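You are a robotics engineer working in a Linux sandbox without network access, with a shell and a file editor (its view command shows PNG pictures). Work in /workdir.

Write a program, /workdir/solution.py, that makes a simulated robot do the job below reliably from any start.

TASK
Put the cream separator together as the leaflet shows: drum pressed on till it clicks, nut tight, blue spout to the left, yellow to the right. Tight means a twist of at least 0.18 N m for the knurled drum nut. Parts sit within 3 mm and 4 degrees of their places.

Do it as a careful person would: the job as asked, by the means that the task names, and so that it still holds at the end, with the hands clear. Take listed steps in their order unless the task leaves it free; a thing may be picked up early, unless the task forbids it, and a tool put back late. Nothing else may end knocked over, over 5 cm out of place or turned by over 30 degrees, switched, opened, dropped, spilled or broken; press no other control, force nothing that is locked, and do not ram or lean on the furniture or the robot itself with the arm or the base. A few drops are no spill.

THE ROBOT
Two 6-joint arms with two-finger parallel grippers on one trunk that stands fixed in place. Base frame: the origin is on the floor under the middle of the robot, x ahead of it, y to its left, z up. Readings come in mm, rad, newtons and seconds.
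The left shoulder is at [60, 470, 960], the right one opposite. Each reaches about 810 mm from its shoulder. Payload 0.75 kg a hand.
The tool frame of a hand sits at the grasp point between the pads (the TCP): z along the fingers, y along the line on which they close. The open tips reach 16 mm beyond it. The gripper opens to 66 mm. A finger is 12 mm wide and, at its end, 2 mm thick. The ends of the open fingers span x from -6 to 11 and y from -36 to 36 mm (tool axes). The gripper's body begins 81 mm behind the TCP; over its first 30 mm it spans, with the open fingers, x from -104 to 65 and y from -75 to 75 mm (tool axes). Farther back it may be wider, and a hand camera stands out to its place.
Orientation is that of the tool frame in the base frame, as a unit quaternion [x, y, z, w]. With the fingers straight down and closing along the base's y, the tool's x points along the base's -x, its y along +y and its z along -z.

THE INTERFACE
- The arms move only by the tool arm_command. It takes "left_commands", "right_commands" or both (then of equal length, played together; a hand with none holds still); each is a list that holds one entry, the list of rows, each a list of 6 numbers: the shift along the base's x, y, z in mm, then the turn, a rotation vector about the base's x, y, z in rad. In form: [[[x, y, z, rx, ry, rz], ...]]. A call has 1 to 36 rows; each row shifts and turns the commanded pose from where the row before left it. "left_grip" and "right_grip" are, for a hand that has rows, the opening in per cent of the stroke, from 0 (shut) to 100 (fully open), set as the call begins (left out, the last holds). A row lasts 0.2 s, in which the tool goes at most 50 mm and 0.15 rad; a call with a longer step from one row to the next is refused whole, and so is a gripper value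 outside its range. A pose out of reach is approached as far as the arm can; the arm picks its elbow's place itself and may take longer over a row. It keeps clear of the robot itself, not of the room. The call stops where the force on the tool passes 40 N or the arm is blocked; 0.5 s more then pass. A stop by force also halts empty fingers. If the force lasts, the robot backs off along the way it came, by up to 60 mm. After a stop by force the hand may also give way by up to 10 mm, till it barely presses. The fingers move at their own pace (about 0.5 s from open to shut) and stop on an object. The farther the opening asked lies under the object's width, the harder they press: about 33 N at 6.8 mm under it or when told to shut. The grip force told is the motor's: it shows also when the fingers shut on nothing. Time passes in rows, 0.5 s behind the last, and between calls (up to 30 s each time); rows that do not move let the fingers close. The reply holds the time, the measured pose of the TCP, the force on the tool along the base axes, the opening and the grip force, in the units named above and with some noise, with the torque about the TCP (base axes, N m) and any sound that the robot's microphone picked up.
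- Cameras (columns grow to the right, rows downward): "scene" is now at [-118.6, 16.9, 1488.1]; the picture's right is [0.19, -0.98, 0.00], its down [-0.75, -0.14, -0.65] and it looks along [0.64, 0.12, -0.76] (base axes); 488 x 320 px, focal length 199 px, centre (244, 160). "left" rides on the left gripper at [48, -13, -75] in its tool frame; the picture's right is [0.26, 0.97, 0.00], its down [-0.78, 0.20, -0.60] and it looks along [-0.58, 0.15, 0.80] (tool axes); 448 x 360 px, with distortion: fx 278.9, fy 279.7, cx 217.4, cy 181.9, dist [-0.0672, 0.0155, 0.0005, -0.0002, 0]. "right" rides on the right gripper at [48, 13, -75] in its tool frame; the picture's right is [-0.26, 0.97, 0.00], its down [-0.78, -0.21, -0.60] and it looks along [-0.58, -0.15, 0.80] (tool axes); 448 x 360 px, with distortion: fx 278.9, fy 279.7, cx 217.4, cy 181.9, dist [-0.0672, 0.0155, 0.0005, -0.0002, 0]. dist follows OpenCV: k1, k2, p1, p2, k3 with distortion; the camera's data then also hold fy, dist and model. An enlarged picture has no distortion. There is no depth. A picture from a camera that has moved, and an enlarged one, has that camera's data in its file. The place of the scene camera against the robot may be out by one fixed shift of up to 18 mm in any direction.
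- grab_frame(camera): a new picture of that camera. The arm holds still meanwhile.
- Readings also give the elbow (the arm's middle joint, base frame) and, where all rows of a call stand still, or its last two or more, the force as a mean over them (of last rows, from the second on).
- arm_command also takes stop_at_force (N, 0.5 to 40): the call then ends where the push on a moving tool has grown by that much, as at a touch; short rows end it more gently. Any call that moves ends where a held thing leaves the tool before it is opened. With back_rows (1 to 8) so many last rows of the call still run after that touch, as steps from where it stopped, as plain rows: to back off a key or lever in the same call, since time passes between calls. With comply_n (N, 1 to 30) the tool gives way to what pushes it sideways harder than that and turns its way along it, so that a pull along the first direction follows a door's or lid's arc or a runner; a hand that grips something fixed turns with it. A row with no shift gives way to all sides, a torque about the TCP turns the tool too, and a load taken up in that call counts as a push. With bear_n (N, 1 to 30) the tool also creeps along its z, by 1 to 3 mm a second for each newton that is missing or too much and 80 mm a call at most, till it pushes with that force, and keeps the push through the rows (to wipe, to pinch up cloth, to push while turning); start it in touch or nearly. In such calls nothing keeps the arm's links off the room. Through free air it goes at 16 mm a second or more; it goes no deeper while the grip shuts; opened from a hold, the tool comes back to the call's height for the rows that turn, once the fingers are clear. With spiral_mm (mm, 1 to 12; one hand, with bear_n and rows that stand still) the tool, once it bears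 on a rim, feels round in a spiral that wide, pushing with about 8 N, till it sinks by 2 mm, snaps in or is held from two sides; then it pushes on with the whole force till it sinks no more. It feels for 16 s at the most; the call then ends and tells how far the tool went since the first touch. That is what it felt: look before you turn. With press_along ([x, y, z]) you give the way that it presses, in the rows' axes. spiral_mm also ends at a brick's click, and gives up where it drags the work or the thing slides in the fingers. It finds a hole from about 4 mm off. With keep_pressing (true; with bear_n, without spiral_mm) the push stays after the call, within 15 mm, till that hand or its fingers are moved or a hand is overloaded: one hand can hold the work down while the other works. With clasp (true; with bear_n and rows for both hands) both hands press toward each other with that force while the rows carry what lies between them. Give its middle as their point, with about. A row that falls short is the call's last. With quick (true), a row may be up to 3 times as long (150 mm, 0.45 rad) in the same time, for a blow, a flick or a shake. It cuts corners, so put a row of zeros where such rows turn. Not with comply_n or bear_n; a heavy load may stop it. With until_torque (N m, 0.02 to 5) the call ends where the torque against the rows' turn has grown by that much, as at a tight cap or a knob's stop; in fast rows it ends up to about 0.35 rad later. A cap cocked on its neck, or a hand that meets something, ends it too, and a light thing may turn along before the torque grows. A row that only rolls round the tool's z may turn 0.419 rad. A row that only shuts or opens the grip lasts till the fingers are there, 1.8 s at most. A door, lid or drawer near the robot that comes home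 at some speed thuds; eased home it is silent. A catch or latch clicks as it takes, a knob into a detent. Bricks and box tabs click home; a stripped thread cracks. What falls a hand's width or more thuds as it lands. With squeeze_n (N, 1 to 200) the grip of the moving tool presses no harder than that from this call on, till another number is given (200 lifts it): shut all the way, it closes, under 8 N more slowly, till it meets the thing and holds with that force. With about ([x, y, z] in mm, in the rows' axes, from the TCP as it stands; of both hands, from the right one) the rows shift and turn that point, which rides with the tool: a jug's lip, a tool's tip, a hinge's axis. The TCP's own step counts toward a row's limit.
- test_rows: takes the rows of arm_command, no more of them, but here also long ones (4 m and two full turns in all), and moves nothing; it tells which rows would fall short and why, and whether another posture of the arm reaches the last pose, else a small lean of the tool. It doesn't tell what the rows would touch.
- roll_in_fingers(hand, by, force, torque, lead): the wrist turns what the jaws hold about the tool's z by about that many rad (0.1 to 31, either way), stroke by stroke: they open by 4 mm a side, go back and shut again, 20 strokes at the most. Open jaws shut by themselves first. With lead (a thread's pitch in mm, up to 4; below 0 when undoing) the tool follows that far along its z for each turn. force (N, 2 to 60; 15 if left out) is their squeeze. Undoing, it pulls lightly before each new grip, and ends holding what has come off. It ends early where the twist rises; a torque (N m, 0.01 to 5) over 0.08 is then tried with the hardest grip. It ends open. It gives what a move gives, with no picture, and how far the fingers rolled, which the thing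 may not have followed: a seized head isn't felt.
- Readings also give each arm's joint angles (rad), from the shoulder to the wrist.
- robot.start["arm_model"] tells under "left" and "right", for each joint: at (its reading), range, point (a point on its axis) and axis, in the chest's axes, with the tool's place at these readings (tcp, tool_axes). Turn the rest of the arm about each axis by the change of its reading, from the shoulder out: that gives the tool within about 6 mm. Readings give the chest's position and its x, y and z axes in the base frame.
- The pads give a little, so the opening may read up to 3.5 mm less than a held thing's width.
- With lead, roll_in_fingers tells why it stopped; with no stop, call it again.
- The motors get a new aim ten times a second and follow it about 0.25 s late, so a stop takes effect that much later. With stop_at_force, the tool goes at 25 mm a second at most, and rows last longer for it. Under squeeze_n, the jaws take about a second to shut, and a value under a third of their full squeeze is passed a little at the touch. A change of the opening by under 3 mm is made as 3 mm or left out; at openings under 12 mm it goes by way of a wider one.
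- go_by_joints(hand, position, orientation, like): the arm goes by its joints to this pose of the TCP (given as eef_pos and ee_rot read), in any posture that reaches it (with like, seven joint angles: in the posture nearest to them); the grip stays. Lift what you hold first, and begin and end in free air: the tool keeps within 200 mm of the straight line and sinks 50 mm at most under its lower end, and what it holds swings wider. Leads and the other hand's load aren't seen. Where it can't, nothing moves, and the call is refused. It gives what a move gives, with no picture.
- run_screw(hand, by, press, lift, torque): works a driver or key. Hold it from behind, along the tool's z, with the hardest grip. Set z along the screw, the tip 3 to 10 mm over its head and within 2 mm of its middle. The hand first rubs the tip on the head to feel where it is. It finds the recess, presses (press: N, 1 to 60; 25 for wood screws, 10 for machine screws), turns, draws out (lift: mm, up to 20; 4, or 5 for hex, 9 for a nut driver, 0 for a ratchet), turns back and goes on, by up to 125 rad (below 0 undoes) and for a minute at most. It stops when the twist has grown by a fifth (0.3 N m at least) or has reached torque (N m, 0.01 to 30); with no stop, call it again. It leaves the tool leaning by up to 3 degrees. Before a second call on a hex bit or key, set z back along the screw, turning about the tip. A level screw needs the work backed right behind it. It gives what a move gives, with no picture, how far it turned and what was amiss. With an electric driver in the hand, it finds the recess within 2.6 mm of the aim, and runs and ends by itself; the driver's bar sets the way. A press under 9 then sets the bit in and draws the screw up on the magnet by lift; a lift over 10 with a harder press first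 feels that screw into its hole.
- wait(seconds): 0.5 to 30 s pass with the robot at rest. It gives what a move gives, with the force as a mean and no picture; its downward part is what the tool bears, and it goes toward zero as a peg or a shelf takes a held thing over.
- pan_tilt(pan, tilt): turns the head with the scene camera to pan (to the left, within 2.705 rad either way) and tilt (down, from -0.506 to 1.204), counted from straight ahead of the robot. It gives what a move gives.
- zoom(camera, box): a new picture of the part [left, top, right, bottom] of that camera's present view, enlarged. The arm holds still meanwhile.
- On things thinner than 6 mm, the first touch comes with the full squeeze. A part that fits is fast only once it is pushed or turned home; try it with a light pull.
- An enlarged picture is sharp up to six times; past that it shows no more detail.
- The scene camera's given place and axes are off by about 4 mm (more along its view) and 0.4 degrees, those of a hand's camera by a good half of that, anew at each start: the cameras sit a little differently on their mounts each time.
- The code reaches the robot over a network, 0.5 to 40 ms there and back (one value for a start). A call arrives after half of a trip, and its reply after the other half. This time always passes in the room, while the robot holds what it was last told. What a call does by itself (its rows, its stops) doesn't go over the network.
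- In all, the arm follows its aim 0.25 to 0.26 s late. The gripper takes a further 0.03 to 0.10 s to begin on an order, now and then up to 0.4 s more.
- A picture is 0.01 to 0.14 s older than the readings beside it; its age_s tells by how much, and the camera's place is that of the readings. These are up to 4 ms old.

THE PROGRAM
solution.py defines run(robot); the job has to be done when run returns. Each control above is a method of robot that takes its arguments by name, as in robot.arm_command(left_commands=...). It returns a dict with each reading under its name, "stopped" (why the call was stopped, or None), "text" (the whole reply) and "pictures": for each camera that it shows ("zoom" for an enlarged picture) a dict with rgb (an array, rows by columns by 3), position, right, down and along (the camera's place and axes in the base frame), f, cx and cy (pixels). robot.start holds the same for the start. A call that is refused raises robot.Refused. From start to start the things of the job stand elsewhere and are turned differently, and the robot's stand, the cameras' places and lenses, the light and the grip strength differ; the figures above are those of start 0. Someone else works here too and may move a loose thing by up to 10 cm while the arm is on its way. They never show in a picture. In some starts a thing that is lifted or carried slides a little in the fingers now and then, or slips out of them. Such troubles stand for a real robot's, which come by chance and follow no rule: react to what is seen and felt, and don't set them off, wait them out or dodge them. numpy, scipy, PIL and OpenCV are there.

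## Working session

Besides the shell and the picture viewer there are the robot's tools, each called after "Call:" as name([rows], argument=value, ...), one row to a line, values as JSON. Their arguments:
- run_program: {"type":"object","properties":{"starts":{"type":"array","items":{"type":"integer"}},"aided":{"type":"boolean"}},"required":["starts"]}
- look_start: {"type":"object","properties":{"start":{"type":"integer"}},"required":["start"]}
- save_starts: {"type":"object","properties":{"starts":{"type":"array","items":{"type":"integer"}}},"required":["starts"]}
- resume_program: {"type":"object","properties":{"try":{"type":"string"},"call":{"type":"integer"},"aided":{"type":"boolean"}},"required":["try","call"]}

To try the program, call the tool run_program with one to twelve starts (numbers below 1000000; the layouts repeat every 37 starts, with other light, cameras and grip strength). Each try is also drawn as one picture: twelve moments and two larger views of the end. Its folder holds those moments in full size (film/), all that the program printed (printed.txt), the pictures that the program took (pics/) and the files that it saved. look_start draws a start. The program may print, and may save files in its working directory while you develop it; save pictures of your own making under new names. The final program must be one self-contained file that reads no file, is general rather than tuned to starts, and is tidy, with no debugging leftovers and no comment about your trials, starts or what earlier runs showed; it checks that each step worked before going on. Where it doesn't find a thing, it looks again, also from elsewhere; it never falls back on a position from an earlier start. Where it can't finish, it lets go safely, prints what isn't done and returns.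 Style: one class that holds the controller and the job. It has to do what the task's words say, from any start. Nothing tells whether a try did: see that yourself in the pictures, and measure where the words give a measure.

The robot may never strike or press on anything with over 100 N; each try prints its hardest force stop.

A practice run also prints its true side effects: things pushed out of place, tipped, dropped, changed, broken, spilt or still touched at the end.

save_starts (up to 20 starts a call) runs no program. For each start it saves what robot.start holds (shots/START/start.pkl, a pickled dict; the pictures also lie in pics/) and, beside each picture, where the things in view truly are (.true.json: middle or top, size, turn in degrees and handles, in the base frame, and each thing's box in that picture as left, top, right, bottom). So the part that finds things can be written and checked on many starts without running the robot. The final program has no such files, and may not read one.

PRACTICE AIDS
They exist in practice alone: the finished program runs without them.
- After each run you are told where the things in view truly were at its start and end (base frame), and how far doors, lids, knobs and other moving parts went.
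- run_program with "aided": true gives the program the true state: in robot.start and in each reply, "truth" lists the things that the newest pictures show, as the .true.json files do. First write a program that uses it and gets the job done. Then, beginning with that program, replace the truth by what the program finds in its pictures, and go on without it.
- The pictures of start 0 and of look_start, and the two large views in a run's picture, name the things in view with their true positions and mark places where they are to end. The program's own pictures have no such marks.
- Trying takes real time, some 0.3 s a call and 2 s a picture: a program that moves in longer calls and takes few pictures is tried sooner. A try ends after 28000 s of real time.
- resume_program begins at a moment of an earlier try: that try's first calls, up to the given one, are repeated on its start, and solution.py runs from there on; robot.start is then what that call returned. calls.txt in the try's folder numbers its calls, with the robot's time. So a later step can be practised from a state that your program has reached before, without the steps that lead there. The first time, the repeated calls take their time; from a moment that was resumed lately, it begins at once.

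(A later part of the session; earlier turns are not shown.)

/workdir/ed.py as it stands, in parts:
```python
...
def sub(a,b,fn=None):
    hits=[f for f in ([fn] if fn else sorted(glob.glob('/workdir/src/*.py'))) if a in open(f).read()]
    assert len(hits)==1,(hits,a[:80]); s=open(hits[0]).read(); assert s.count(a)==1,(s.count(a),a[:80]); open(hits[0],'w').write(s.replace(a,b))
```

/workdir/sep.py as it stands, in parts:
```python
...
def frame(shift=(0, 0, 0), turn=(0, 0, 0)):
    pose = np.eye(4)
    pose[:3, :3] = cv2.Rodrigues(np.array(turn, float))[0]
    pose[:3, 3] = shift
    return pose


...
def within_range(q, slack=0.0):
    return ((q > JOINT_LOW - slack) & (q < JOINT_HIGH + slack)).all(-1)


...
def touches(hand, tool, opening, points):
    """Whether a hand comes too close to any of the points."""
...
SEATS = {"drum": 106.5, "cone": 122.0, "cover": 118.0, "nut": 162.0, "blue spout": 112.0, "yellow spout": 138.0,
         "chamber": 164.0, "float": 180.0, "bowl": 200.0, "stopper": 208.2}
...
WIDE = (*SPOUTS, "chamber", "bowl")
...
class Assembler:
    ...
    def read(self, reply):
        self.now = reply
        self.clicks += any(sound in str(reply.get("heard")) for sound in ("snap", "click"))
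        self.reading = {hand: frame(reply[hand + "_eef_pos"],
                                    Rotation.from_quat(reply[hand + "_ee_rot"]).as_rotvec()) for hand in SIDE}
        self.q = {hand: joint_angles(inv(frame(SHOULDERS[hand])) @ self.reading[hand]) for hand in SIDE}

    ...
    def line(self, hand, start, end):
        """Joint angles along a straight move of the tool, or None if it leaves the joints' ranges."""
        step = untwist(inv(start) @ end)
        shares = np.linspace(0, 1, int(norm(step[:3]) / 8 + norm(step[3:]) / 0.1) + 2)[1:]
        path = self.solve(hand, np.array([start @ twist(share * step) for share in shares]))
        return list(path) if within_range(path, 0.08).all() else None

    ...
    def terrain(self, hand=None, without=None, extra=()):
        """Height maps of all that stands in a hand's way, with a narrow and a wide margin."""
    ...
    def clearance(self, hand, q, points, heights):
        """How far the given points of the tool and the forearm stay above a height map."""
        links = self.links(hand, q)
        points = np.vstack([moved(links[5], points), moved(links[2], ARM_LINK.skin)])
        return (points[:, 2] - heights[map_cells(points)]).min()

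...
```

```bash
cd /workdir && cat src/b_shapes.py src/c_pictures.py src/f_fit.py src/g_find.py | cut -c1-200 | tail -n +331; awk 'length>120{print FILENAME":"FNR": "length}' sep.py; cat > lint.py <<'E'
import ast,collections,re
src=open('sep.py').read(); t=ast.parse(src)
uses=collections.Counter()
for n in ast.walk(t):
    if isinstance(n,ast.Name) and isinstance(n.ctx,ast.Load): uses[n.id]+=1
    if isinstance(n,ast.Attribute) and isinstance(n.ctx,ast.Load): uses[n.attr]+=1
for n in ast.walk(t):
    if isinstance(n,(ast.FunctionDef,ast.ClassDef)) and not uses[n.name]: print('unused def',n.name)
    if isinstance(n,ast.Attribute) and isinstance(n.ctx,ast.Store) and not uses[n.attr]: print('unused attr',n.attr)
    if isinstance(n,ast.Call) and getattr(n.func,'id','')=='Record':
        for k in n.keywords:
            if k.arg and not uses[k.arg]: print('unused field',k.arg,n.lineno)
    if isinstance(n,(ast.Import,ast.ImportFrom)):
        for a in n.names:
            if not uses[a.asname or a.name]: print('unused import',a.name)
for n in t.body:
    if isinstance(n,ast.Assign):
        for x in ast.walk(n):
            if isinstance(x,ast.Name) and isinstance(x.ctx,ast.Store) and not uses[x.id]: print('unused const',x.id)
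for f in ast.walk(t):
    if isinstance(f,ast.FunctionDef):
        loads={x.id for x in ast.walk(f) if isinstance(x,ast.Name) and isinstance(x.ctx,ast.Load)}
        for x in ast.walk(f):
            if isinstance(x,ast.Name) and isinstance(x.ctx,ast.Store) and x.id not in loads and x.id!='_': print('unused local',f.name,x.id)
        for a in f.args.args:
            if a.arg not in loads and a.arg!='self': print('unused arg',f.name,a.arg)
E
python lint.py
```

```text
            trials = trials.astype(np.float32)
            score = sum(agreement(pic, (rates @ ways.T).astype(np.float32) @ trials.T
                                  + pixels[..., None].astype(np.float32), normals, max(blur, 1.2))
                        for pic, pixels, normals, rates in parts) / len(across) - 0.004 * (trials ** 2).sum(1)
            best = trials[np.argsort(-score)[:25]]
            if blur < 1:
                return state + root @ ways.T @ best[0]
            spread = np.minimum(0.6 * blur / sway, 0.6)
            trials = np.vstack([best] + [best + spread * self.random.normal(size=best.shape) for _ in range(30)])
            blur /= 1.7

    def refine(self, views, state):
        """Pulls the outlines on to the nearest edges; gives the new state and what was learnt."""
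        size = len(state)
        for reach in (3.5, 2.5, 2.0):
            rows = []
            for view in views:
                pixels, normals, rates = self.traced(view, state)
                coarse = max(1.0, 0.4 * view.scale)
                gaps, clear = nearest_edges(view.pic, pixels, normals, reach * coarse)
                rows.append((view, (normals[..., None] * rates).sum(1), gaps, clear, coarse))
            start = state
            for _ in range(3):
                information, pull = np.zeros((size, size)), np.zeros(size)
                for view, rates, gaps, clear, coarse in rows:
                    rest = (gaps - rates @ (view.rates @ (state - start))) / coarse
                    view.quality = np.mean((clear > 0) * np.exp(-rest ** 2))
                    weights = (clear / (1 + (rest / (0.3 * reach)) ** 2) ** 2 * min(1, 30 / len(gaps))
                               / (0.3 ** 2 + (0.2 * view.scale) ** 2))
                    own = rates.T @ (rates * weights[:, None])
                    information += view.rates.T @ own @ view.rates
                    pull += view.rates.T @ (rates.T @ (weights * gaps) + own @ (view.rates @ (start - self.state)))
                state = self.state + np.linalg.solve(np.eye(size) + self.cov @ information, self.cov @ pull)
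        return state, information

    def fit(self, pics, names):
        """Updates the belief from the parts that match their pictures; gives all the views."""
        views = self.views(pics, names, self.state)
        if not views:
            return views
        state = self.search(views, self.state)
        if state is not self.state:
            views = self.views(pics, names, state)
        state, information = self.refine(views, state)
        good = [view for view in views if view.quality > MATCHED]
        if good:
            if len(good) < len(views):
                state, information = self.refine(good, state)
            cov = np.linalg.solve(np.eye(len(state)) + self.cov @ information, self.cov)
            self.state, self.cov = state, (cov + cov.T) / 2
        return views

    # ------------------------------------------------------------ finding things

    def ground(self, points, doubt=0.0):
        """The height of the board or the table under the points; within a doubt of the edge, the table's."""
        if "board" not in self.anchor:
            return np.full(points.shape[:-1], TABLE + BOARD_THICKNESS)
        on_board = (abs(points[..., :2] - self.pose("board")[:2, 3]) < BOARD_HALF - doubt).all(-1)
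        return TABLE + BOARD_THICKNESS * on_board

    def resting(self, name, spot, attitude):
        """The pose of a part with its middle over a spot, lowered on to the ground."""
        pose = frame((*(spot[:2] - moved(attitude, SHAPES[name][0].centre)[:2]), 0)) @ attitude
        points = moved(pose, SPARSE[name])
        return raised(pose, self.ground(spot) - moved(pose, SKINS[name])[:, 2].min()
                      if np.ptp(self.ground(points)) == 0 else (self.ground(points) - points[:, 2]).max())

    def sunk(self, name, state=None):
        """How deep a part would reach into the ground where it is believed to be."""
        points = moved(self.pose(name, state), DENSE[name])
        return (self.ground(points, 2.5) - points[:, 2]).max()

    def colour(self, pic, name, state):
        camera = self.camera(pic, state)
        points = moved(self.pose(name, state), DENSE[name][:600])
        points = points + unit(camera[:3, 3] - points)
        points = points[in_picture(pic, moved(inv(camera), points))]
        points = points[unhidden(points, camera[:3, 3], self.obstacles(pic, state))]
        if len(points) < 5:
            return None
        columns, rows = project(pic, moved(inv(camera), points)).round().astype(int).T
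        red, green, blue = np.log(pic.rgb[rows, columns].mean(0) + 1)
        return np.array([(red + green + blue) / 3, red - blue, green - (red + blue) / 2])

    def colour_match(self, pic, name, state):
        colour, board = (self.colour(pic, key, state) if key in self.anchor else None for key in (name, "board"))
        if colour is None or board is None:
            return 1.0
        return 1 / (1 + norm((colour - board - COLOURS[name]) / (0.7, 0.45, 0.18)) ** 4)

    def unexplained(self, pic):
        """The picture without the edges of the things that are known already."""
        to_camera, covered = inv(self.camera(pic)), np.zeros(pic.field.shape, np.uint8)
        bodies = [(body, self.pose(name)) for name in self.anchor if name != "board" for body in SHAPES[name]]
        for hand in SIDE:
            bodies += self.arm_bodies(hand)[:2 if hand == pic.camera else None]
        for body, pose in bodies:
            points = moved(to_camera @ pose, body.skin[::len(body.skin) // 1500 + 1])
            points = points[(points[:, 2] > 25) & (abs(points[:, :2]).max(1) < 1.3 * points[:, 2])]
            if len(points):
                cv2.fillConvexPoly(covered, cv2.convexHull(project(pic, points).round().astype(np.int32)), 1)
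        field = pic.field * (cv2.dilate(covered, np.ones((5, 5))) == 0)
        return Record(**{**vars(pic), "field": field, "blurred": {}})

    def proposals(self, pic, name, attitudes, low, high):
        """The likeliest resting poses of a part within a rectangle, best first."""
        pic, camera, found = self.unexplained(pic), self.camera(pic), []
        bodies = SHAPES[name][:1] if name in SPOUTS else SHAPES[name]
        counts = np.ceil((high - low) / 160).astype(int)
        cell = (high - low) / counts
        offsets = np.stack(np.meshgrid(*(np.arange(-c / 2, c / 2, 4) for c in cell), [0]), -1).reshape(-1, 3)
        for index, attitude in itertools.product(np.ndindex(*counts), attitudes):
            spot = np.r_[low + (np.array(index) + 0.5) * cell, 0]
            pose = frame(spot - moved(attitude, bodies[0].centre)) @ attitude
            pose = raised(pose, self.ground(spot) - moved(pose, SPARSE[name])[:, 2].min())
            points, tangents = visible_outline(pic, camera, bodies, pose, as_obstacles(bodies, pose), 7)
            if len(points) < 8:
                continue
            points = moved(pose, points)
            normals = trace(pic, camera, points, tangents @ pose[:3, :3].T)[1]
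            shifts = offsets + np.outer(self.ground(spot + offsets) - self.ground(spot), UP)
            local = (moved(inv(camera), points).astype(np.float32)[:, None]
                     + (shifts @ camera[:3, :3]).astype(np.float32))
            scores = agreement(pic, project(pic, local).transpose(0, 2, 1), normals, 2.5) / (len(points) + 10)
            for _ in range(2):
                best = scores.argmax()
                found.append((scores[best], spot + offsets[best], attitude))
                scores[norm(offsets - offsets[best], axis=1) < 25] = -1
        chosen = []
        for _, spot, attitude in sorted(found, key=lambda entry: -entry[0]):
            if len(chosen) < 10 and all(norm(spot - other) > 15 or abs(attitude - turned).max() > 0.5
                                        for other, turned in chosen):
                chosen.append((spot, attitude))
        return chosen

    def spout_turn(self, pics, name, pose):
        """The turn of a spout about its axis that lays its tube where the pictures show one."""
        def scores(trials):
            middle, total, count = trials[len(trials) // 2], 0.0, 10
            for pic, camera in zip(pics, cameras):
                points, tangents = visible_outline(pic, camera, SHAPES[name][1:], middle,
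                                                   as_obstacles(SHAPES[name], middle), 3)
                normals = trace(pic, camera, moved(middle, points), tangents @ middle[:3, :3].T)[1]
                pixels = np.stack([project(pic, moved(trial, points)) for trial in inv(camera) @ trials], -1)
                total, count = total + agreement(pic, pixels, normals, 2.5), count + len(points)
            return total / count

        cameras, turns = [self.camera(pic) for pic in pics], about(2, np.radians(np.arange(900) * 0.4))
        return turns[np.argmax([scores(trials) for trials in (pose @ turns).reshape(-1, 9, 4, 4)])]

    def guesses(self, pics, name, spot, attitude):
        """Poses near a proposal with their spreads: on the board, on the table, and across the board's edge."""
        pose = self.resting(name, spot, attitude)
        spin = 0.0 if name in ROUND and abs(attitude[2, 2]) > 0.99 else 0.1
        if name in SPOUTS:
            pose = pose @ self.spout_turn(pics, name, pose)
        if abs(attitude[2, 2]) < 0.99 and name in SEATS:
            return [(pose, UNSTEADY)]
        level = raised(pose, self.ground(spot) - moved(pose, SKINS[name])[:, 2].min())
        flat = (5, 5, 0.3, 0.003, 0.003, spin)
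        if name not in SEATS:
            return [(level, flat)]
        heights = moved(attitude, SKINS[name])[:, 2]
        foot = norm(SKINS[name][heights < heights.min() + 1, :2], axis=1).max()
        ray, found = moved(level, SHAPES[name][0].centre) - self.camera(pics[0])[:3, 3], []
        for floor in (TABLE, TABLE + BOARD_THICKNESS):
            shift = ray / ray[2] * (floor - self.ground(spot))
            away = (spot + shift - self.pose("board")[:3, 3])[:2]
            beyond = abs(away) - BOARD_HALF
            if beyond.max() > foot - 3 if floor == TABLE else beyond.max() < 3:
                found.append((frame(shift) @ level, flat))
        if -10 < beyond.max() < foot + 10 and foot > BOARD_THICKNESS:
            outward = np.r_[np.sign(away) * (beyond == beyond.max()), 0]
            slope = np.arctan(BOARD_THICKNESS / (foot + max(beyond.max(), 0)))
            tipped = frame(turn=slope * np.cross(UP, outward)) @ frame(turn=untwist(pose)[3:])
            found.append((self.resting(name, spot, tipped), (5, 5, 2, 0.08, 0.08, spin)))
        return found

    def askew(self, name):
        """Poses, with their spreads, in which a part may have come to lie across its seat."""
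        middle = frame(SHAPES[name][0].centre)
        leans = [np.eye(4)] + [turn @ about(0, tilt) @ inv(turn) for tilt in ASKEW for turn in TURNS[::4]]
        return [(self.rest(name) @ middle @ attitude @ inv(middle), UNSTEADY) for attitude in leans]

    def candidates(self, pics, name, ways, low, high):
        """Poses, with their spreads, in which pictures may show a part: in a rectangle, by groups of attitudes."""
        self.forget(name)
        return [guess for way in ways for proposal in self.proposals(pics[0], name, way, low, high)
                for guess in self.guesses(pics, name, *proposal)]

    def find(self, name, pics, candidates):
        """Takes the candidate pose for a part that the pictures bear out best, if any; gives the evidence."""
        self.forget(name)
        best, most = None, 0.0
        for pose, spread in candidates:
            self.assume(name, pose, spread)
            views = self.views(pics, [name], self.state)
            if views:
                state = self.search(views, self.state)
                views = self.views(pics, [name], state)
            if views:
                state, _ = self.refine(views, state)
                count = sum(len(view.points) for view in views)
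                quality = (sum(view.quality * len(view.points) for view in views) / count
                           * self.colour_match(pics[0], name, state))
                evidence = (quality - 0.35) * np.sqrt(count)
                if quality > 0.45 and evidence > max(most, 1.1) and self.sunk(name, state) < 6.5:
                    best, most = (self.pose(name, state), spread), evidence
            self.forget(name)
        if best:
            self.assume(name, best[0], np.array(best[1]) * 0.6)
            self.fit(pics, [name])
            pivot, rest = self.anchor[name]
            ray = self.camera(pics[0])[:3, 3] - pivot[:3, 3]
            self.anchor[name] = frame(ray / ray[2] * max(self.sunk(name) - 0.5, 0)) @ pivot, rest
        return most

sep.py:1187: 121
sep.py:1693: 122
unused def __init__
```

```bash
cd /workdir; ls src; awk 'length>120{print FILENAME": "FNR": "$0}' src/*.py; wc -l sep.py; cat build.py
```

```text
a_head.py
b_shapes.py
c_pictures.py
d_consts.py
e_state.py
f_fit.py
g_find.py
h_motion.py
i_plan.py
j_look.py
k_job.py
src/i_plan.py: 58:                     and not any(touches(hand, frame(way * away) @ tool, kind.opening, part) for way in range(9, 46, 9))):
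src/k_job.py: 184:         return [] if name == "float" else [lower for lower in WIDE if SEATS[lower] < SEATS[name] and lower in self.seated]
2021 sep.py
import glob
def build():
    s=''.join(open(f).read() for f in sorted(glob.glob('/workdir/src/*.py')))
    open('/workdir/sep.py','w').write(s)
if __name__=='__main__': build()
```

```bash
cd /workdir; sed -n 45,65p src/i_plan.py; echo ...; sed -n 178,188p src/k_job.py; cat ed.py
```

```text
        return max(terrain.narrow[map_cells(points)].max() - points[:, 2].min(), 5) + 9

    def way_in(self, hand, tool, kind, terrain, part):
        """The pose from which the open hand can come straight to a grip on a part's points, if there is one."""
        points = self.hand_points(hand, kind.opening)
        there = moved(tool, points)
        if (there[:, 2] < terrain.narrow[map_cells(there)]).any() or touches(hand, tool, kind.opening, part):
            return None
        for upward in (0, 0.6, 3):
            away = unit(upward * UP - tool[:3, 2])
            path = self.line(hand, tool, frame(45 * away) @ tool)
            if (path is not None and within_range(path[-1])
                    and all(self.clearance(hand, q, points, terrain.narrow) > 0 for q in path)
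                    and not any(touches(hand, frame(way * away) @ tool, kind.opening, part) for way in range(9, 46, 9))):
                return frame(45 * away) @ tool
        return None

    def terminal(self, name, pose, cost, terrain, picking=False):
        """A pose of a part at one end of a move, with what speaks against each hand, kind of grip and turn there."""
        kinds = grips_of(name, self.covered(name))
        tools = pose @ np.array([kind.ready if picking else kind.tools for kind in kinds])
...
        parts = (name, "float") if name == "chamber" and "float" in self.seated else (name,)
        axis = self.pose("chamber" if name == "float" else "motor")
        return max(((self.pose(part) - axis)[:2, 3] for part in parts), key=norm)

    def nested_under(self, name):
        """The parts that a seated one draws along, once their play is used up."""
        return [] if name == "float" else [lower for lower in WIDE if SEATS[lower] < SEATS[name] and lower in self.seated]

    def shift(self, move, place):
        """Moves a held part sideways in its seat."""
        pose = raised(move.goal, self.gap(move) / 2)
import glob
def sub(a,b,fn=None):
    hits=[f for f in ([fn] if fn else sorted(glob.glob('/workdir/src/*.py'))) if a in open(f).read()]
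    assert len(hits)==1,(hits,a[:80]); s=open(hits[0]).read(); assert s.count(a)==1,(s.count(a),a[:80]); open(hits[0],'w').write(s.replace(a,b))
```

```bash
cd /workdir; cp -r src old/src_048; PYTHONPATH=. python - <<'E'
from ed import sub
sub('''            path = self.line(hand, tool, frame(45 * away) @ tool)
            if (path is not None and within_range(path[-1])
                    and all(self.clearance(hand, q, points, terrain.narrow) > 0 for q in path)
                    and not any(touches(hand, frame(way * away) @ tool, kind.opening, part) for way in range(9, 46, 9))):
                return frame(45 * away) @ tool
''','''            poses = [frame(way * away) @ tool for way in range(9, 46, 9)]
            path = self.line(hand, tool, poses[-1])
            if (path is not None and within_range(path[-1])
                    and all(self.clearance(hand, q, points, terrain.narrow) > 0 for q in path)
                    and not any(touches(hand, pose, kind.opening, part) for pose in poses)):
                return poses[-1]
''')
sub('''        return [] if name == "float" else [lower for lower in WIDE if SEATS[lower] < SEATS[name] and lower in self.seated]
''','''        if name == "float":
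            return []
        return [lower for lower in WIDE if SEATS[lower] < SEATS[name] and lower in self.seated]
''')
E
python build.py; cp sep.py solution.py; awk 'length>120' solution.py; OMP_NUM_THREADS=1 python -c "import solution; print(solution.run)"; grep -n "truth\|open(\|print(" solution.py; sed -n 1,60p solution.py
```

```text
<function run at 0x7fc69b148900>
2013:            print("The separator is put together.")
2015:            print(f"Not done: {trouble}. Still loose: {', '.join(n for n in SEATS if n not in self.seated) or 'none'}.")
"""Puts the cream separator together, guided by the head camera and both hand cameras.

Lengths are in mm, angles in rad, poses are 4 x 4 matrices. One filter holds everything that is
uncertain (camera errors, arm errors, the poses of the parts) and is fed by matching the outlines
of the parts' shapes against the edges in the pictures.
"""
import functools
import itertools
from types import SimpleNamespace as Record

import cv2
import numpy as np
from numpy.linalg import inv, norm
from scipy.spatial import ConvexHull, cKDTree
from scipy.spatial.transform import Rotation

PI = np.pi
UP = np.array([0.0, 0.0, 1.0])


# ---------------------------------------------------------------- poses

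def frame(shift=(0, 0, 0), turn=(0, 0, 0)):
    pose = np.eye(4)
    pose[:3, :3] = cv2.Rodrigues(np.array(turn, float))[0]
    pose[:3, 3] = shift
    return pose


def twist(step):
    return frame(step[:3], step[3:])


def untwist(pose):
    return np.r_[pose[:3, 3], Rotation.from_matrix(pose[:3, :3]).as_rotvec()]


def about(axis, angle):
    """Turns about a coordinate axis, for one angle or an array of them."""
    i, j = (axis + 1) % 3, (axis + 2) % 3
    pose = np.zeros(np.shape(angle) + (4, 4))
    pose[..., axis, axis] = pose[..., 3, 3] = 1
    pose[..., i, i] = pose[..., j, j] = np.cos(angle)
    pose[..., j, i] = np.sin(angle)
    pose[..., i, j] = -np.sin(angle)
    return pose


def moved(pose, points):
    return points @ pose[:3, :3].T + pose[:3, 3]


def raised(pose, height):
    return frame(height * UP) @ pose


def step_between(start, end):
    """The shift and the turn, in the base's axes, that take one pose to another."""
    return np.r_[(end - start)[:3, 3], untwist(end @ inv(start))[3:]]
```

```bash
cd /workdir; cat src/k_job.py
```

```text
    # ------------------------------------------------------------ handling parts

    def tool_for(self, name, pose):
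        """The tool pose that brings a held part to a pose."""
        return pose @ inv(self.pose(name)) @ self.tool(self.held[name])

    def misfit(self, name, pose):
        """How far a part is from a pose: sideways and upward in mm, leaning and turned in degrees."""
        between = inv(pose) @ self.pose(name)
        turn = abs(yaw(between))
        if name not in SPOUTS:
            turn = min(turn, PI - turn) if name == "stopper" and name in self.seated else 0
        return np.array([norm(between[:2, 3]), abs(between[2, 3]), np.degrees(lean(between)), np.degrees(turn)])

    def holds(self, move):
        return max(move.kind.width - 4.5, 0.9) < self.now[move.hand + "_gripper_width"] < move.kind.width + 3

    def way_out(self, move, tool):
        part = moved(self.pose(move.name), DENSE[move.name]) if move.name in self.anchor else np.zeros((1, 3))
        return self.way_in(move.hand, tool, move.kind, self.terrain(without=move.name), part)

    def withdraw(self, move):
        """Draws the open hand back from a part."""
        tool = self.tool(move.hand)
        ways = [self.way_out(move, tool)] + [frame(35 * unit(upward * UP - tool[:3, 2])) @ tool
                                             for upward in (100, 3, 0.6, 0)]
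        if not any(way is not None and self.slide(move.hand, way) for way in ways):
            self.park(move.hand)

    def approach(self, move):
        """Brings the open hand to the planned grip, by sight; fails if the part isn't where it was."""
        name, hand = move.name, move.hand
        self.park(OTHER[hand])
        outside = self.way_out(move, move.start @ move.tool)
        if outside is None or not self.travel(hand, self.solve(hand, outside), move.kind.opening):
            return False
        outside = inv(move.start) @ outside
        for share in (0.65, 1.0):
            if not self.look(name, [hand], RESTING, NUDGED, MISJUDGED, whole=name == "stopper"):
                self.forget(name)
                return False
            if (self.misfit(name, move.start)[[0, 3]] > (9, 12)).any():
                return False
            self.slide(hand, self.pose(name) @ outside @ twist(share * untwist(inv(outside) @ move.tool)))
        self.look(name, [hand], RESTING)
        return self.settle(hand, self.pose(name) @ move.tool)

    def take(self, move):
        """Grips a part; tells whether the hand holds it."""
        name, hand = move.name, move.hand
        self.handled.add(name)
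        for _ in range(2):
            if self.grip(hand, 0, squeeze_n=SQUEEZES.get(name, FIRM_GRIP)) < move.kind.width + 3:
                break
        if not self.holds(move):
            return False
        self.assume(name, self.tool(hand) @ inv(move.hold), GRIPPED, hand)
        move.start = self.pose(name)
        if move.kind.wall:
            self.loosen_turn(name, move.hold[:3, 3], 0.04)
        return True

    def sidestep(self, move):
        """The shortest level shift that takes a gripped part out from under a spout or the bowl, if it is there."""
        def roofed(shift, margin):
            return any((heights[map_cells(points + shift + margin * way)] > points[:, 2] + 25).any() for way in ways)

        hand, tool, ways = move.hand, self.tool(move.hand), TURNS[::2, :3, 0]
        points = np.vstack([moved(move.start, SPARSE[move.name]), moved(tool, self.hand_points(hand, move.kind.width))])
        heights = self.terrain(hand, move.name).narrow
        if not roofed(0, 1):
            return None
        others = cKDTree(np.vstack([moved(self.pose(name), DENSE[name]) for name in self.anchor
                                    if name not in (move.name, "board")]))
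        for distance, way in itertools.product(range(10, 110, 10), ways):
            stops = [points + share * distance * way + 3 * UP for share in (0.25, 0.5, 0.75, 1)]
            if not roofed(distance * way, 7) and self.line(hand, tool, frame(distance * way) @ tool) and all(
                    others.query(stop)[0].min() > 4 and (stop[:, 2] > self.ground(stop)).all() for stop in stops):
                return frame(distance * way)
        return None

    def lift(self, move):
        """Lifts a gripped part clear; tells whether it came along."""
        aside = self.sidestep(move)
        if aside is not None:
            tool, move.start = raised(self.tool(move.hand), 3), aside @ move.start
            self.settle(move.hand, tool, 2.0, 1.5)
            self.settle(move.hand, aside @ tool, 2.0, 2.5)
        rise = self.hover_height(move.name, move.start, self.terrain(without=move.name))
        self.slide(move.hand, raised(self.tool(move.hand), rise))
        return self.holds(move) and self.look(move.name, [move.hand], HELD, SLIPPED, SLID)

    def sight(self, move, *spreads):
        """Measures a part near its goal; on the separator, together with the parts that are on already."""
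        more = self.stack_pictures(["scene", OTHER[move.hand]]) if move.final else []
        return self.look(move.name, ["scene", *SIDE] if move.watched else ["scene", move.hand], *spreads,
                         around=moved(move.goal, SPARSE[move.name]), more=more)

    def check(self, move):
        """Measures a held part against its goal; tells whether the hand still has it."""
        return self.holds(move) and self.sight(move, HELD, SLIPPED, SLID)

    def target(self, move):
        """The goal of a move, which on the separator follows what was last seen of that."""
        if move.final:
            move.goal[:2, 3] = self.seat(move.name)[:2, 3]
        return move.goal

    def align(self, move, height, near):
        """Brings the held part to within some mm of the line over its goal, by sight."""
        for _ in range(4):
            tool = self.tool_for(move.name, raised(self.target(move), height))
            if move.name == "stopper" and self.line(move.hand, self.tool(move.hand), tool) is None:
                move.goal = turned_like(move.goal, self.pose(move.name))        # it has swivelled in the grip
            hand = moved(self.tool_for(move.name, move.goal), self.hand_points(move.hand, move.kind.width))
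            if (hand[:, 2] < self.ground(hand) - 3).any():
                return False
            self.settle(move.hand, self.tool_for(move.name, raised(move.goal, height)), near, 2.5)
            if not self.check(move):
                return False
            misfit = self.misfit(move.name, raised(self.target(move), height)) / (near + 0.3, 4, 1.8, 1.5)
            if misfit.max() < 1:
                break
        return misfit.max() < 2.5

    def bring(self, move):
        """Carries a held part to just over its goal."""
        name, hand = move.name, move.hand
        rise = self.hover_height(name, move.goal, self.terrain(without=name))
        for _ in range(2):
            if self.travel(hand, self.solve(hand, self.tool_for(name, raised(move.goal, rise)))):
                break
            if not self.holds(move):
                return False
        else:
            return False
        if move.watched:
            self.watch(OTHER[hand], name)
        if not move.final:
            return self.align(move, rise, 4.0)
        if name == "stopper":
            self.look("bowl", ["scene", *SIDE], RESTING, NUDGED)
        return rise < GATES[name] + 13 or self.align(move, rise, 2.0)

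    def gap(self, move):
        """How far a held part is over its goal."""
        return self.pose(move.name)[2, 3] - move.goal[2, 3]

    def lower(self, move):
        """Lowers a held part gently on to its goal; tells whether it got there, or into its tight fit."""
        loose = move.name in (*WIDE, "float")
        for push in (0, 3) if move.name == "float" else (2, 6) if loose else (4, 9):
            self.slide(move.hand, self.tool_for(move.name, self.target(move)), 5.0, push=push, learn=False)
            if not self.check(move):
                return False
            if self.gap(move) < (TIGHT_FITS.get(move.name, 2.0) if move.final and not loose else 3.2):
                return True
        return False

    def press(self, move):
        """Pushes a held part into its tight fit, harder and harder, until it clicks or is seen to be home."""
        name, hand, offset = move.name, move.hand, np.zeros(3)
        for push in range(12, 62, 6):
            before, tool = self.gap(move), self.tool_for(name, self.target(move))
            self.slide(hand, frame(offset) @ tool, push=push, learn=False)
            offset[:2] += 0.7 * (tool - self.tool(hand))[:2, 3]
            hardest = self.now["stopped"] or self.now[hand + "_contact_force"][2] > 34
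            if name == "drum":
                home = self.clicks > 0
            else:
                home = self.check(move) and self.gap(move) < 2.0 and (hardest or self.gap(move) > before - 0.8)
            if home or hardest or not self.holds(move):
                break
        return home

    def off_axis(self, name):
        """How far a part is from the motor's axis. The float counts from the chamber's, which answers for both."""
        parts = (name, "float") if name == "chamber" and "float" in self.seated else (name,)
        axis = self.pose("chamber" if name == "float" else "motor")
        return max(((self.pose(part) - axis)[:2, 3] for part in parts), key=norm)

    def nested_under(self, name):
        """The parts that a seated one draws along, once their play is used up."""
        if name == "float":
            return []
        return [lower for lower in WIDE if SEATS[lower] < SEATS[name] and lower in self.seated]

    def shift(self, move, place):
        """Moves a held part sideways in its seat."""
        pose = raised(move.goal, self.gap(move) / 2)
        pose[:2, 3] = place
        self.settle(move.hand, self.tool_for(move.name, pose), 0.7, 2.5)

    def ease(self, move):
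        """Puts a held part in line with its goal, without pushing it down."""
        return self.slide(move.hand, self.tool_for(move.name, raised(move.goal, self.gap(move))), learn=False)

    def finish(self, move):
        """Presses a lowered part home if it fits tightly, takes the push off and centres it and those under it."""
        home = move.name not in TIGHT_FITS or self.press(move)
        self.ease(move)
        for lower in self.nested_under(move.name):
            for limit in (2.3, 1.5, 1.5, 1.5, 1.5):
                if norm(self.off_axis(lower)) < limit or not self.holds(move):
                    break
                self.shift(move, self.pose(move.name)[:2, 3] - self.off_axis(lower))
                self.check(move)
        self.shift(move, self.target(move)[:2, 3])
        return home

    def insert(self, move):
        """Fits a held part into its seat, lifting it and aiming anew if it jams."""
        self.clicks = 0
        for attempt in range(3):
            if attempt:
                self.slide(move.hand, raised(self.tool(move.hand), 8))
            if not self.align(move, GATES[move.name] + 5, 0.8):
                break
            if self.lower(move):
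                return self.finish(move)
            if not self.holds(move):
                break
        return False

    def entered(self, name):
        """Whether a part stands in its seat or is on the way down into it."""
        limits = (4, TIGHT_FITS[name] + 3, 5) if name in TIGHT_FITS else (4, *FIT[1:3])
        return self.covered(name) or (self.misfit(name, self.rest(name))[:3] < limits).all()

    def sits(self, name, leeway):
        """Whether a part stands well in its seat, with the stack within a leeway of the motor's axis."""
        return ((self.misfit(name, self.rest(name)) < FIT).all() and norm(self.off_axis(name)) < leeway
                and all(norm(self.off_axis(lower)) < max(leeway, 2.6) for lower in self.nested_under(name)))

    def put_back(self, move):
        """Returns a held part to where it was taken."""
        name, hand = move.name, move.hand
        move.goal, move.final = move.start, False
        rise = self.hover_height(name, move.goal, self.terrain(without=name))
        for tool in (self.tool_for(name, move.goal), move.goal @ move.hold):
            if self.holds(move) and self.travel(hand, self.solve(hand, raised(tool, rise))):
                self.slide(hand, tool, 5.0, push=3, learn=False)
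                self.slide(hand, self.tool(hand), learn=False)
                return

    def release(self, move):
        """Lets go of whatever the hand grips, and draws it back."""
        name, hand, opening = move.name, move.hand, move.kind.opening
        if name in self.held and self.holds(move):
            self.assume(name, self.pose(name), RELEASED)
            self.loosen_turn(name, np.zeros(3), 0.0 if name in ROUND else 0.02)
        else:
            self.forget(name)
        for _ in range(3):
            if self.grip(hand, opening, squeeze_n=FIRM_GRIP) > opening - 4:
                break
            self.grip(hand, 0, squeeze_n=SQUEEZES.get(name, FIRM_GRIP))     # the fingertips are caught under a rim
            self.settle(hand, raised(self.tool(hand), 3.5), 2.0, 1.0)
        self.withdraw(move)

    def transfer(self, move):
        """Carries out a planned move; whether or not that works, the hand ends empty."""
        name = move.name
        if not self.approach(move):
            return False
        self.move = move
        if move.final and self.entered(name):
            if name in ROUND:
                move.goal = turned_like(move.goal, move.start)
            self.watch(OTHER[move.hand], name)
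            done = self.take(move) and self.check(move) and self.ease(move) and self.finish(move)
        elif self.take(move):
            done = self.lift(move) and self.bring(move) and (self.insert(move) if move.final else self.lower(move))
        else:
            done = move.final = False
        if not done and name in self.held and self.holds(move) and not self.entered(name):
            self.put_back(move)
        self.release(move)
        self.move = None
        return self.follow_up(move) and done

    def follow_up(self, move):
        """Measures a part that has left the hand; one that isn't seen where it was let go counts as lost."""
        if move.name in self.anchor and self.sight(move, RESTING, NUDGED):
            return True
        self.forget(move.name)
        return False

    def put_on(self, name):
        """Sets a part on the separator, by way of the board if it has to be taken anew."""
        limit, failed, leeway = DIRECT, [], OFF_AXIS.get(name, 2.0)
        for _ in range(14):
            self.take_stock()
            move = self.plan(name, limit, whim=2.0 * len(failed), failed=failed) if name in self.anchor else None
            if move is None and name in self.anchor and self.sits(name, 3.0):
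                return self.count_as_seated(name)
            if move is None and self.search_for(name, self.overview()):
                move = self.plan(name, limit)
            if move is None:
                raise Stuck(f"no hand can bring the {name} to its place" if name in self.anchor
                            else f"the {name} was not found")
            if not self.transfer(move):
                failed.append(move.hand)
            elif not move.final:
                limit, failed = move.cost + 5, []
            elif self.sits(name, leeway):
                return self.count_as_seated(name)
            else:
                leeway += 0.4
        raise Stuck(f"the {name} could not be seated")

    def free_stopper(self):
        """Moves the stopper aside if the finished stack would bar the way to it."""
        self.take_stock()
        if "stopper" in self.anchor:
            stack = [moved(self.seat(name), DENSE[name]) for name in list(SEATS)[len(self.seated):-1]]
            late = self.plan("stopper", DIRECT, stack, stack)
            if late is None or late.cost > DIRECT + 6:
                early = self.plan("stopper", 0, (), stack)
                if early and (late is None or early.cost + 6 < late.cost):
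                    self.transfer(early)

    # ------------------------------------------------------------ the nut

    def rim_holds(self, hand):
        """Ways to lay the open fingers on the motor's rim: the tool's pose in its axes, and the joint angles."""
        motor, terrain = self.pose("motor"), self.terrain(hand, without="motor")
        points = self.hand_points(hand, STROKE)
        for swing, tilt in itertools.product(np.radians(np.arange(-10, 61, 10)), np.radians(np.arange(45, 66, 5))):
            tool = (about(2, bearing(hand, motor) - SIDE[hand] * swing) @ frame(RIM_PLACE) @ tool_pointing(0, tilt)
                    @ frame(-FINGER_UNDERSIDE))
            low, high = (self.solve(hand, raised(motor @ tool, rise)) for rise in (0, 30))
            if max(strain(low), strain(high)) < 3.5 and self.clearance(hand, low, points, terrain.narrow) > 4:
                yield tool, low

    def strokes(self, hand):
        """Grips and headings, clockwise, with which a hand can turn the nut while the other holds the motor down."""
        seat = self.seat("nut")
        headings = bearing(hand, seat) + np.radians(np.arange(90, -91, -5))
        spans = [slice(first, first + count) for count in range(7, 22) for first in range(len(headings) - count + 1)]
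        for rim, q in self.rim_holds(OTHER[hand]):
            heights = self.terrain(hand, without="nut", extra=self.arm_points(OTHER[hand], q)).narrow
            for kind in grips_of("nut")[4:10]:
                points = self.hand_points(hand, kind.opening)[::3]
                low, high = (self.solve(hand, frame(seat[:3, 3] + rise * UP) @ about(2, headings) @ kind.tools[0])
                             for rise in (0, 12))
                steady = 1 - strain(low) / 12 - (np.maximum(0.88 - low[:, 2], 0) / 0.13) ** 2
                steady[[max(strain(a), strain(b)) > 4.5 or self.clearance(hand, a, points, heights) < 0
                        for a, b in zip(low, high)]] = -np.inf
                span = max(spans, key=lambda span: steady[span].sum())
                if steady[span].sum() > -np.inf:
                    yield Record(name="nut", hand=hand, kind=kind, headings=headings[span], rim=rim,
                                 worth=steady[span].sum() - kind.cost - 1.5 * strain(q))

    def bear_down(self, stroke):
        """Presses the motor on to the board with the other hand, so that it doesn't turn with the nut."""
        for push in (HOLD_DOWN / 3, HOLD_DOWN):
            self.slide(OTHER[stroke.hand], self.pose("motor") @ stroke.rim, 5.0, push=push, learn=False)

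    def take_positions(self, stroke):
        """Brings one hand on to the motor's rim and the other round the nut; tells whether they got there."""
        hand, helper = stroke.hand, OTHER[stroke.hand]
        if not self.travel(helper, self.solve(helper, raised(self.pose("motor") @ stroke.rim, 30)), STROKE):
            return False
        self.look("motor", [helper], CREPT)
        self.settle(helper, raised(self.pose("motor") @ stroke.rim, 12), 1.2, 2.5)
        self.bear_down(stroke)
        middle = len(stroke.headings) // 2
        outside = self.way_out(stroke, self.links(hand, self.arc(stroke)[middle])[5])
        return (outside is not None and self.travel(hand, self.solve(hand, outside), stroke.kind.opening)
                and self.sight_nut(hand) and self.settle(hand, self.links(hand, self.arc(stroke)[middle])[5], 2.0, 3.0))

    def arc(self, stroke, rise=1.5):
        """Joint angles that take a hand round the nut; lower on it while there is room under it."""
        place = frame(self.pose("nut")[:3, 3] + (rise - np.clip(self.thread_left() / 2 - 0.5, 0, 2.5)) * UP)
        return self.solve(stroke.hand, place @ about(2, stroke.headings) @ stroke.kind.tools[0])

    def go_round(self, stroke, index):
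        """Takes the open hand round the nut to one of the stroke's headings."""
        arc = self.arc(stroke)
        here = np.argmin(norm(arc - self.q[stroke.hand], axis=1))
        self.drive(stroke.hand, arc[np.linspace(here, index, abs(index - here) + 1).round().astype(int)], learn=False)

    def sight_nut(self, hand):
        """Measures the nut and the drum under it; tells whether they were seen."""
        self.loosen("motor", CREPT)
        return any(self.look("nut", cameras, SCREWED, around=moved(self.pose("cover"), SPARSE["cover"]))
                   for cameras in ([hand], ["scene", *SIDE]))

    def thread_left(self):
        return self.pose("nut")[2, 3] - self.seat("nut")[2, 3]

    def turn_nut(self, stroke, marks, squeeze, push):
        """Grips the nut and turns it from one heading on to others; gives the most twist felt at them, or None."""
        hand, felt, trim = stroke.hand, [], self.trim[stroke.hand]
        if self.now[OTHER[hand] + "_contact_force"][2] < HOLD_DOWN / 2:
            self.bear_down(stroke)
        self.go_round(stroke, marks[0])
        if not self.sight_nut(hand):
            return None
        self.settle(hand, self.links(hand, self.arc(stroke)[marks[0]])[5], 1.2, 1.8)
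        self.grip(hand, 0, squeeze_n=squeeze)
        self.trim[hand] = trim      # what was learnt on the way back doesn't hold for the way on
        for first, last in zip(marks, marks[1:]):
            if not (self.holds(stroke)
                    and self.drive(hand, self.arc(stroke, 0.0)[first + 1:last + 1], push=push, learn=False)):
                felt = None
                break
            felt.append(self.now[hand + "_moment"][2])
        self.grip(hand, stroke.kind.opening, relax=squeeze < FIRM_GRIP)
        return felt and max(felt)

    def screw_down(self, stroke):
        """Runs the nut down with a light grip and, near its seat, tries a firm one; tells whether it is tight."""
        last, frictions = len(stroke.headings) - 1, []
        marks = range(max(last // 2 - 3, 0), min(last // 2 + 3, last) + 1, 2)
        for index in marks:
            self.go_round(stroke, index)
            frictions.append(self.now[stroke.hand + "_moment"][2])
        descent = PITCH * np.ptp(stroke.headings) / (2 * PI)
        for count in range(int((1.3 * self.thread_left() + 2) / descent)):
            spared = last // 4 if count < 2 else 0      # the arm is steadiest in the middle, while the nut may be loose
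            if self.turn_nut(stroke, (spared, last - spared), LIGHT_GRIP, 0) is None:
                break
            if self.thread_left() < 2.6 and all(
                    (self.turn_nut(stroke, marks, FIRM_GRIP, 2) or 0) - max(frictions[1:]) > TIGHT for _ in range(2)):
                return True
        return False

    def straighten_nut(self):
        """Puts the nut on anew unless it is seen straight on its stud."""
        if not self.look("nut", ["scene"], SUNK):
            if self.search_seat("nut") and (self.misfit("nut", self.seat("nut"))[:3] < (2, THREAD + 2, 5)).all():
                self.count_as_seated("nut")
            else:
                self.put_on("nut")
            self.park_both()

    def tighten(self):
        """Screws the nut tight with one hand while the other holds the motor down."""
        for attempt in range(14):
            self.park_both()
            self.take_stock()
            self.straighten_nut()
            stroke = max((stroke for hand in SIDE for stroke in self.strokes(hand)), default=None,
                         key=lambda stroke: stroke.worth + min(attempt, 4) * self.random.random())
            if stroke is None:
                raise Stuck("no hand can turn the nut")
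            if self.take_positions(stroke):
                tight = self.screw_down(stroke)
                self.go_round(stroke, len(stroke.headings) // 2)
                self.withdraw(stroke)
                if tight:
                    self.park_both()
                    self.loosen("motor", PUSHED)
                    return self.take_stock()
        raise Stuck("the nut could not be made tight")

    # ------------------------------------------------------------ the whole job

    def inspect(self, leeway):
        """Measures the outside of the stack from all sides; gives the parts that aren't well in their places."""
        for hand, name in zip(SIDE, SPOUTS):
            self.watch(hand, name)
        more = self.stack_pictures(["scene", *SIDE])
        seen = {name: self.look(name, ["scene", *SIDE], RESTING, NUDGED, NUDGED, more=more, whole=name in SPOUTS)
                for name in (*WIDE, "stopper")}
        return [name for name in seen if not (seen[name] and self.sits(name, leeway))]

    def readjust(self, name, whim):
        """Takes a part of the finished stack and moves it back, with those that ride on it."""
        move = self.plan(name, np.inf, whim=whim)
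        if move:
            riders = {rider: inv(self.pose(name)) @ self.pose(rider) for rider in STACK[STACK.index(name):]}
            self.transfer(move)
            pose = self.pose(name) if name in self.anchor else move.start
            for rider, relative in riders.items():
                self.count_as_seated(rider, pose @ relative)

    def put_right(self):
        """Moves back what has shifted or turned in the finished stack, from the bottom up."""
        for attempt in range(7):
            faulty = self.inspect(2.0 + 0.12 * attempt)
            if not faulty or attempt == 6:
                break
            self.readjust("bowl" if faulty[0] == "chamber" else faulty[0], attempt / 2)
        for name in faulty:
            if (self.misfit(name, self.seat(name)) > (3, 3, 4, 4)).any() or norm(self.off_axis(name)) > 3:
                raise Stuck(f"the {name} has shifted from its place")

    def run(self):
        try:
            self.survey()
            for name in SEATS:
                if name in ("drum", "blue spout"):
                    self.free_stopper()
                self.put_on(name)
                if name == "nut":
                    self.tighten()
                    heading = self.motor_heading()
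                    self.facing = heading - np.clip(heading / 2, -0.03, 0.03)
            self.put_right()
            print("The separator is put together.")
        except (Stuck, self.robot.Refused) as trouble:
            print(f"Not done: {trouble}. Still loose: {', '.join(n for n in SEATS if n not in self.seated) or 'none'}.")
            if self.move:
                if self.move.name in self.held:
                    self.put_back(self.move)
                self.release(self.move)
        self.park_both()


def run(robot):
    Assembler(robot).run()
```

```bash
cd /workdir; cmp sep.py solution.py && echo same; ls -dt tries/* 2>/dev/null | head -3; ls | head -80
```

```text
same
__pycache__
build.py
bundle.pkl
collect.py
dev.py
e1.py
e2.py
e3.py
e4.py
e45.py
e46.py
e47.py
e48.py
e49.py
e50.py
e51.py
e52.py
e53.py
e54.py
ed.py
ev.sh
fit0.py
fit1.py
fr4.py
full.py
jl.py
kin.py
lg.sh
lib0.py
lint.py
mkfull.py
mont.py
mosaic.py
nutlog.py
off.py
old
pics
runs
sep.py
sf.py
shapes0.py
shots
solution.py
src
start0
t1.py
t10.py
t11.py
t12.py
t13.py
t14.py
t15.py
t16.py
t17.py
t18.py
t19.py
t2.py
t20.py
t21.py
t22.py
t23.py
t24.py
t25.py
t26.py
t27.py
t28.py
t29.py
t3.py
t30.py
t31.py
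t32.py
t33.py
t34.py
t35.py
t36.py
t37.py
t38.py
t39.py
t4.py
```

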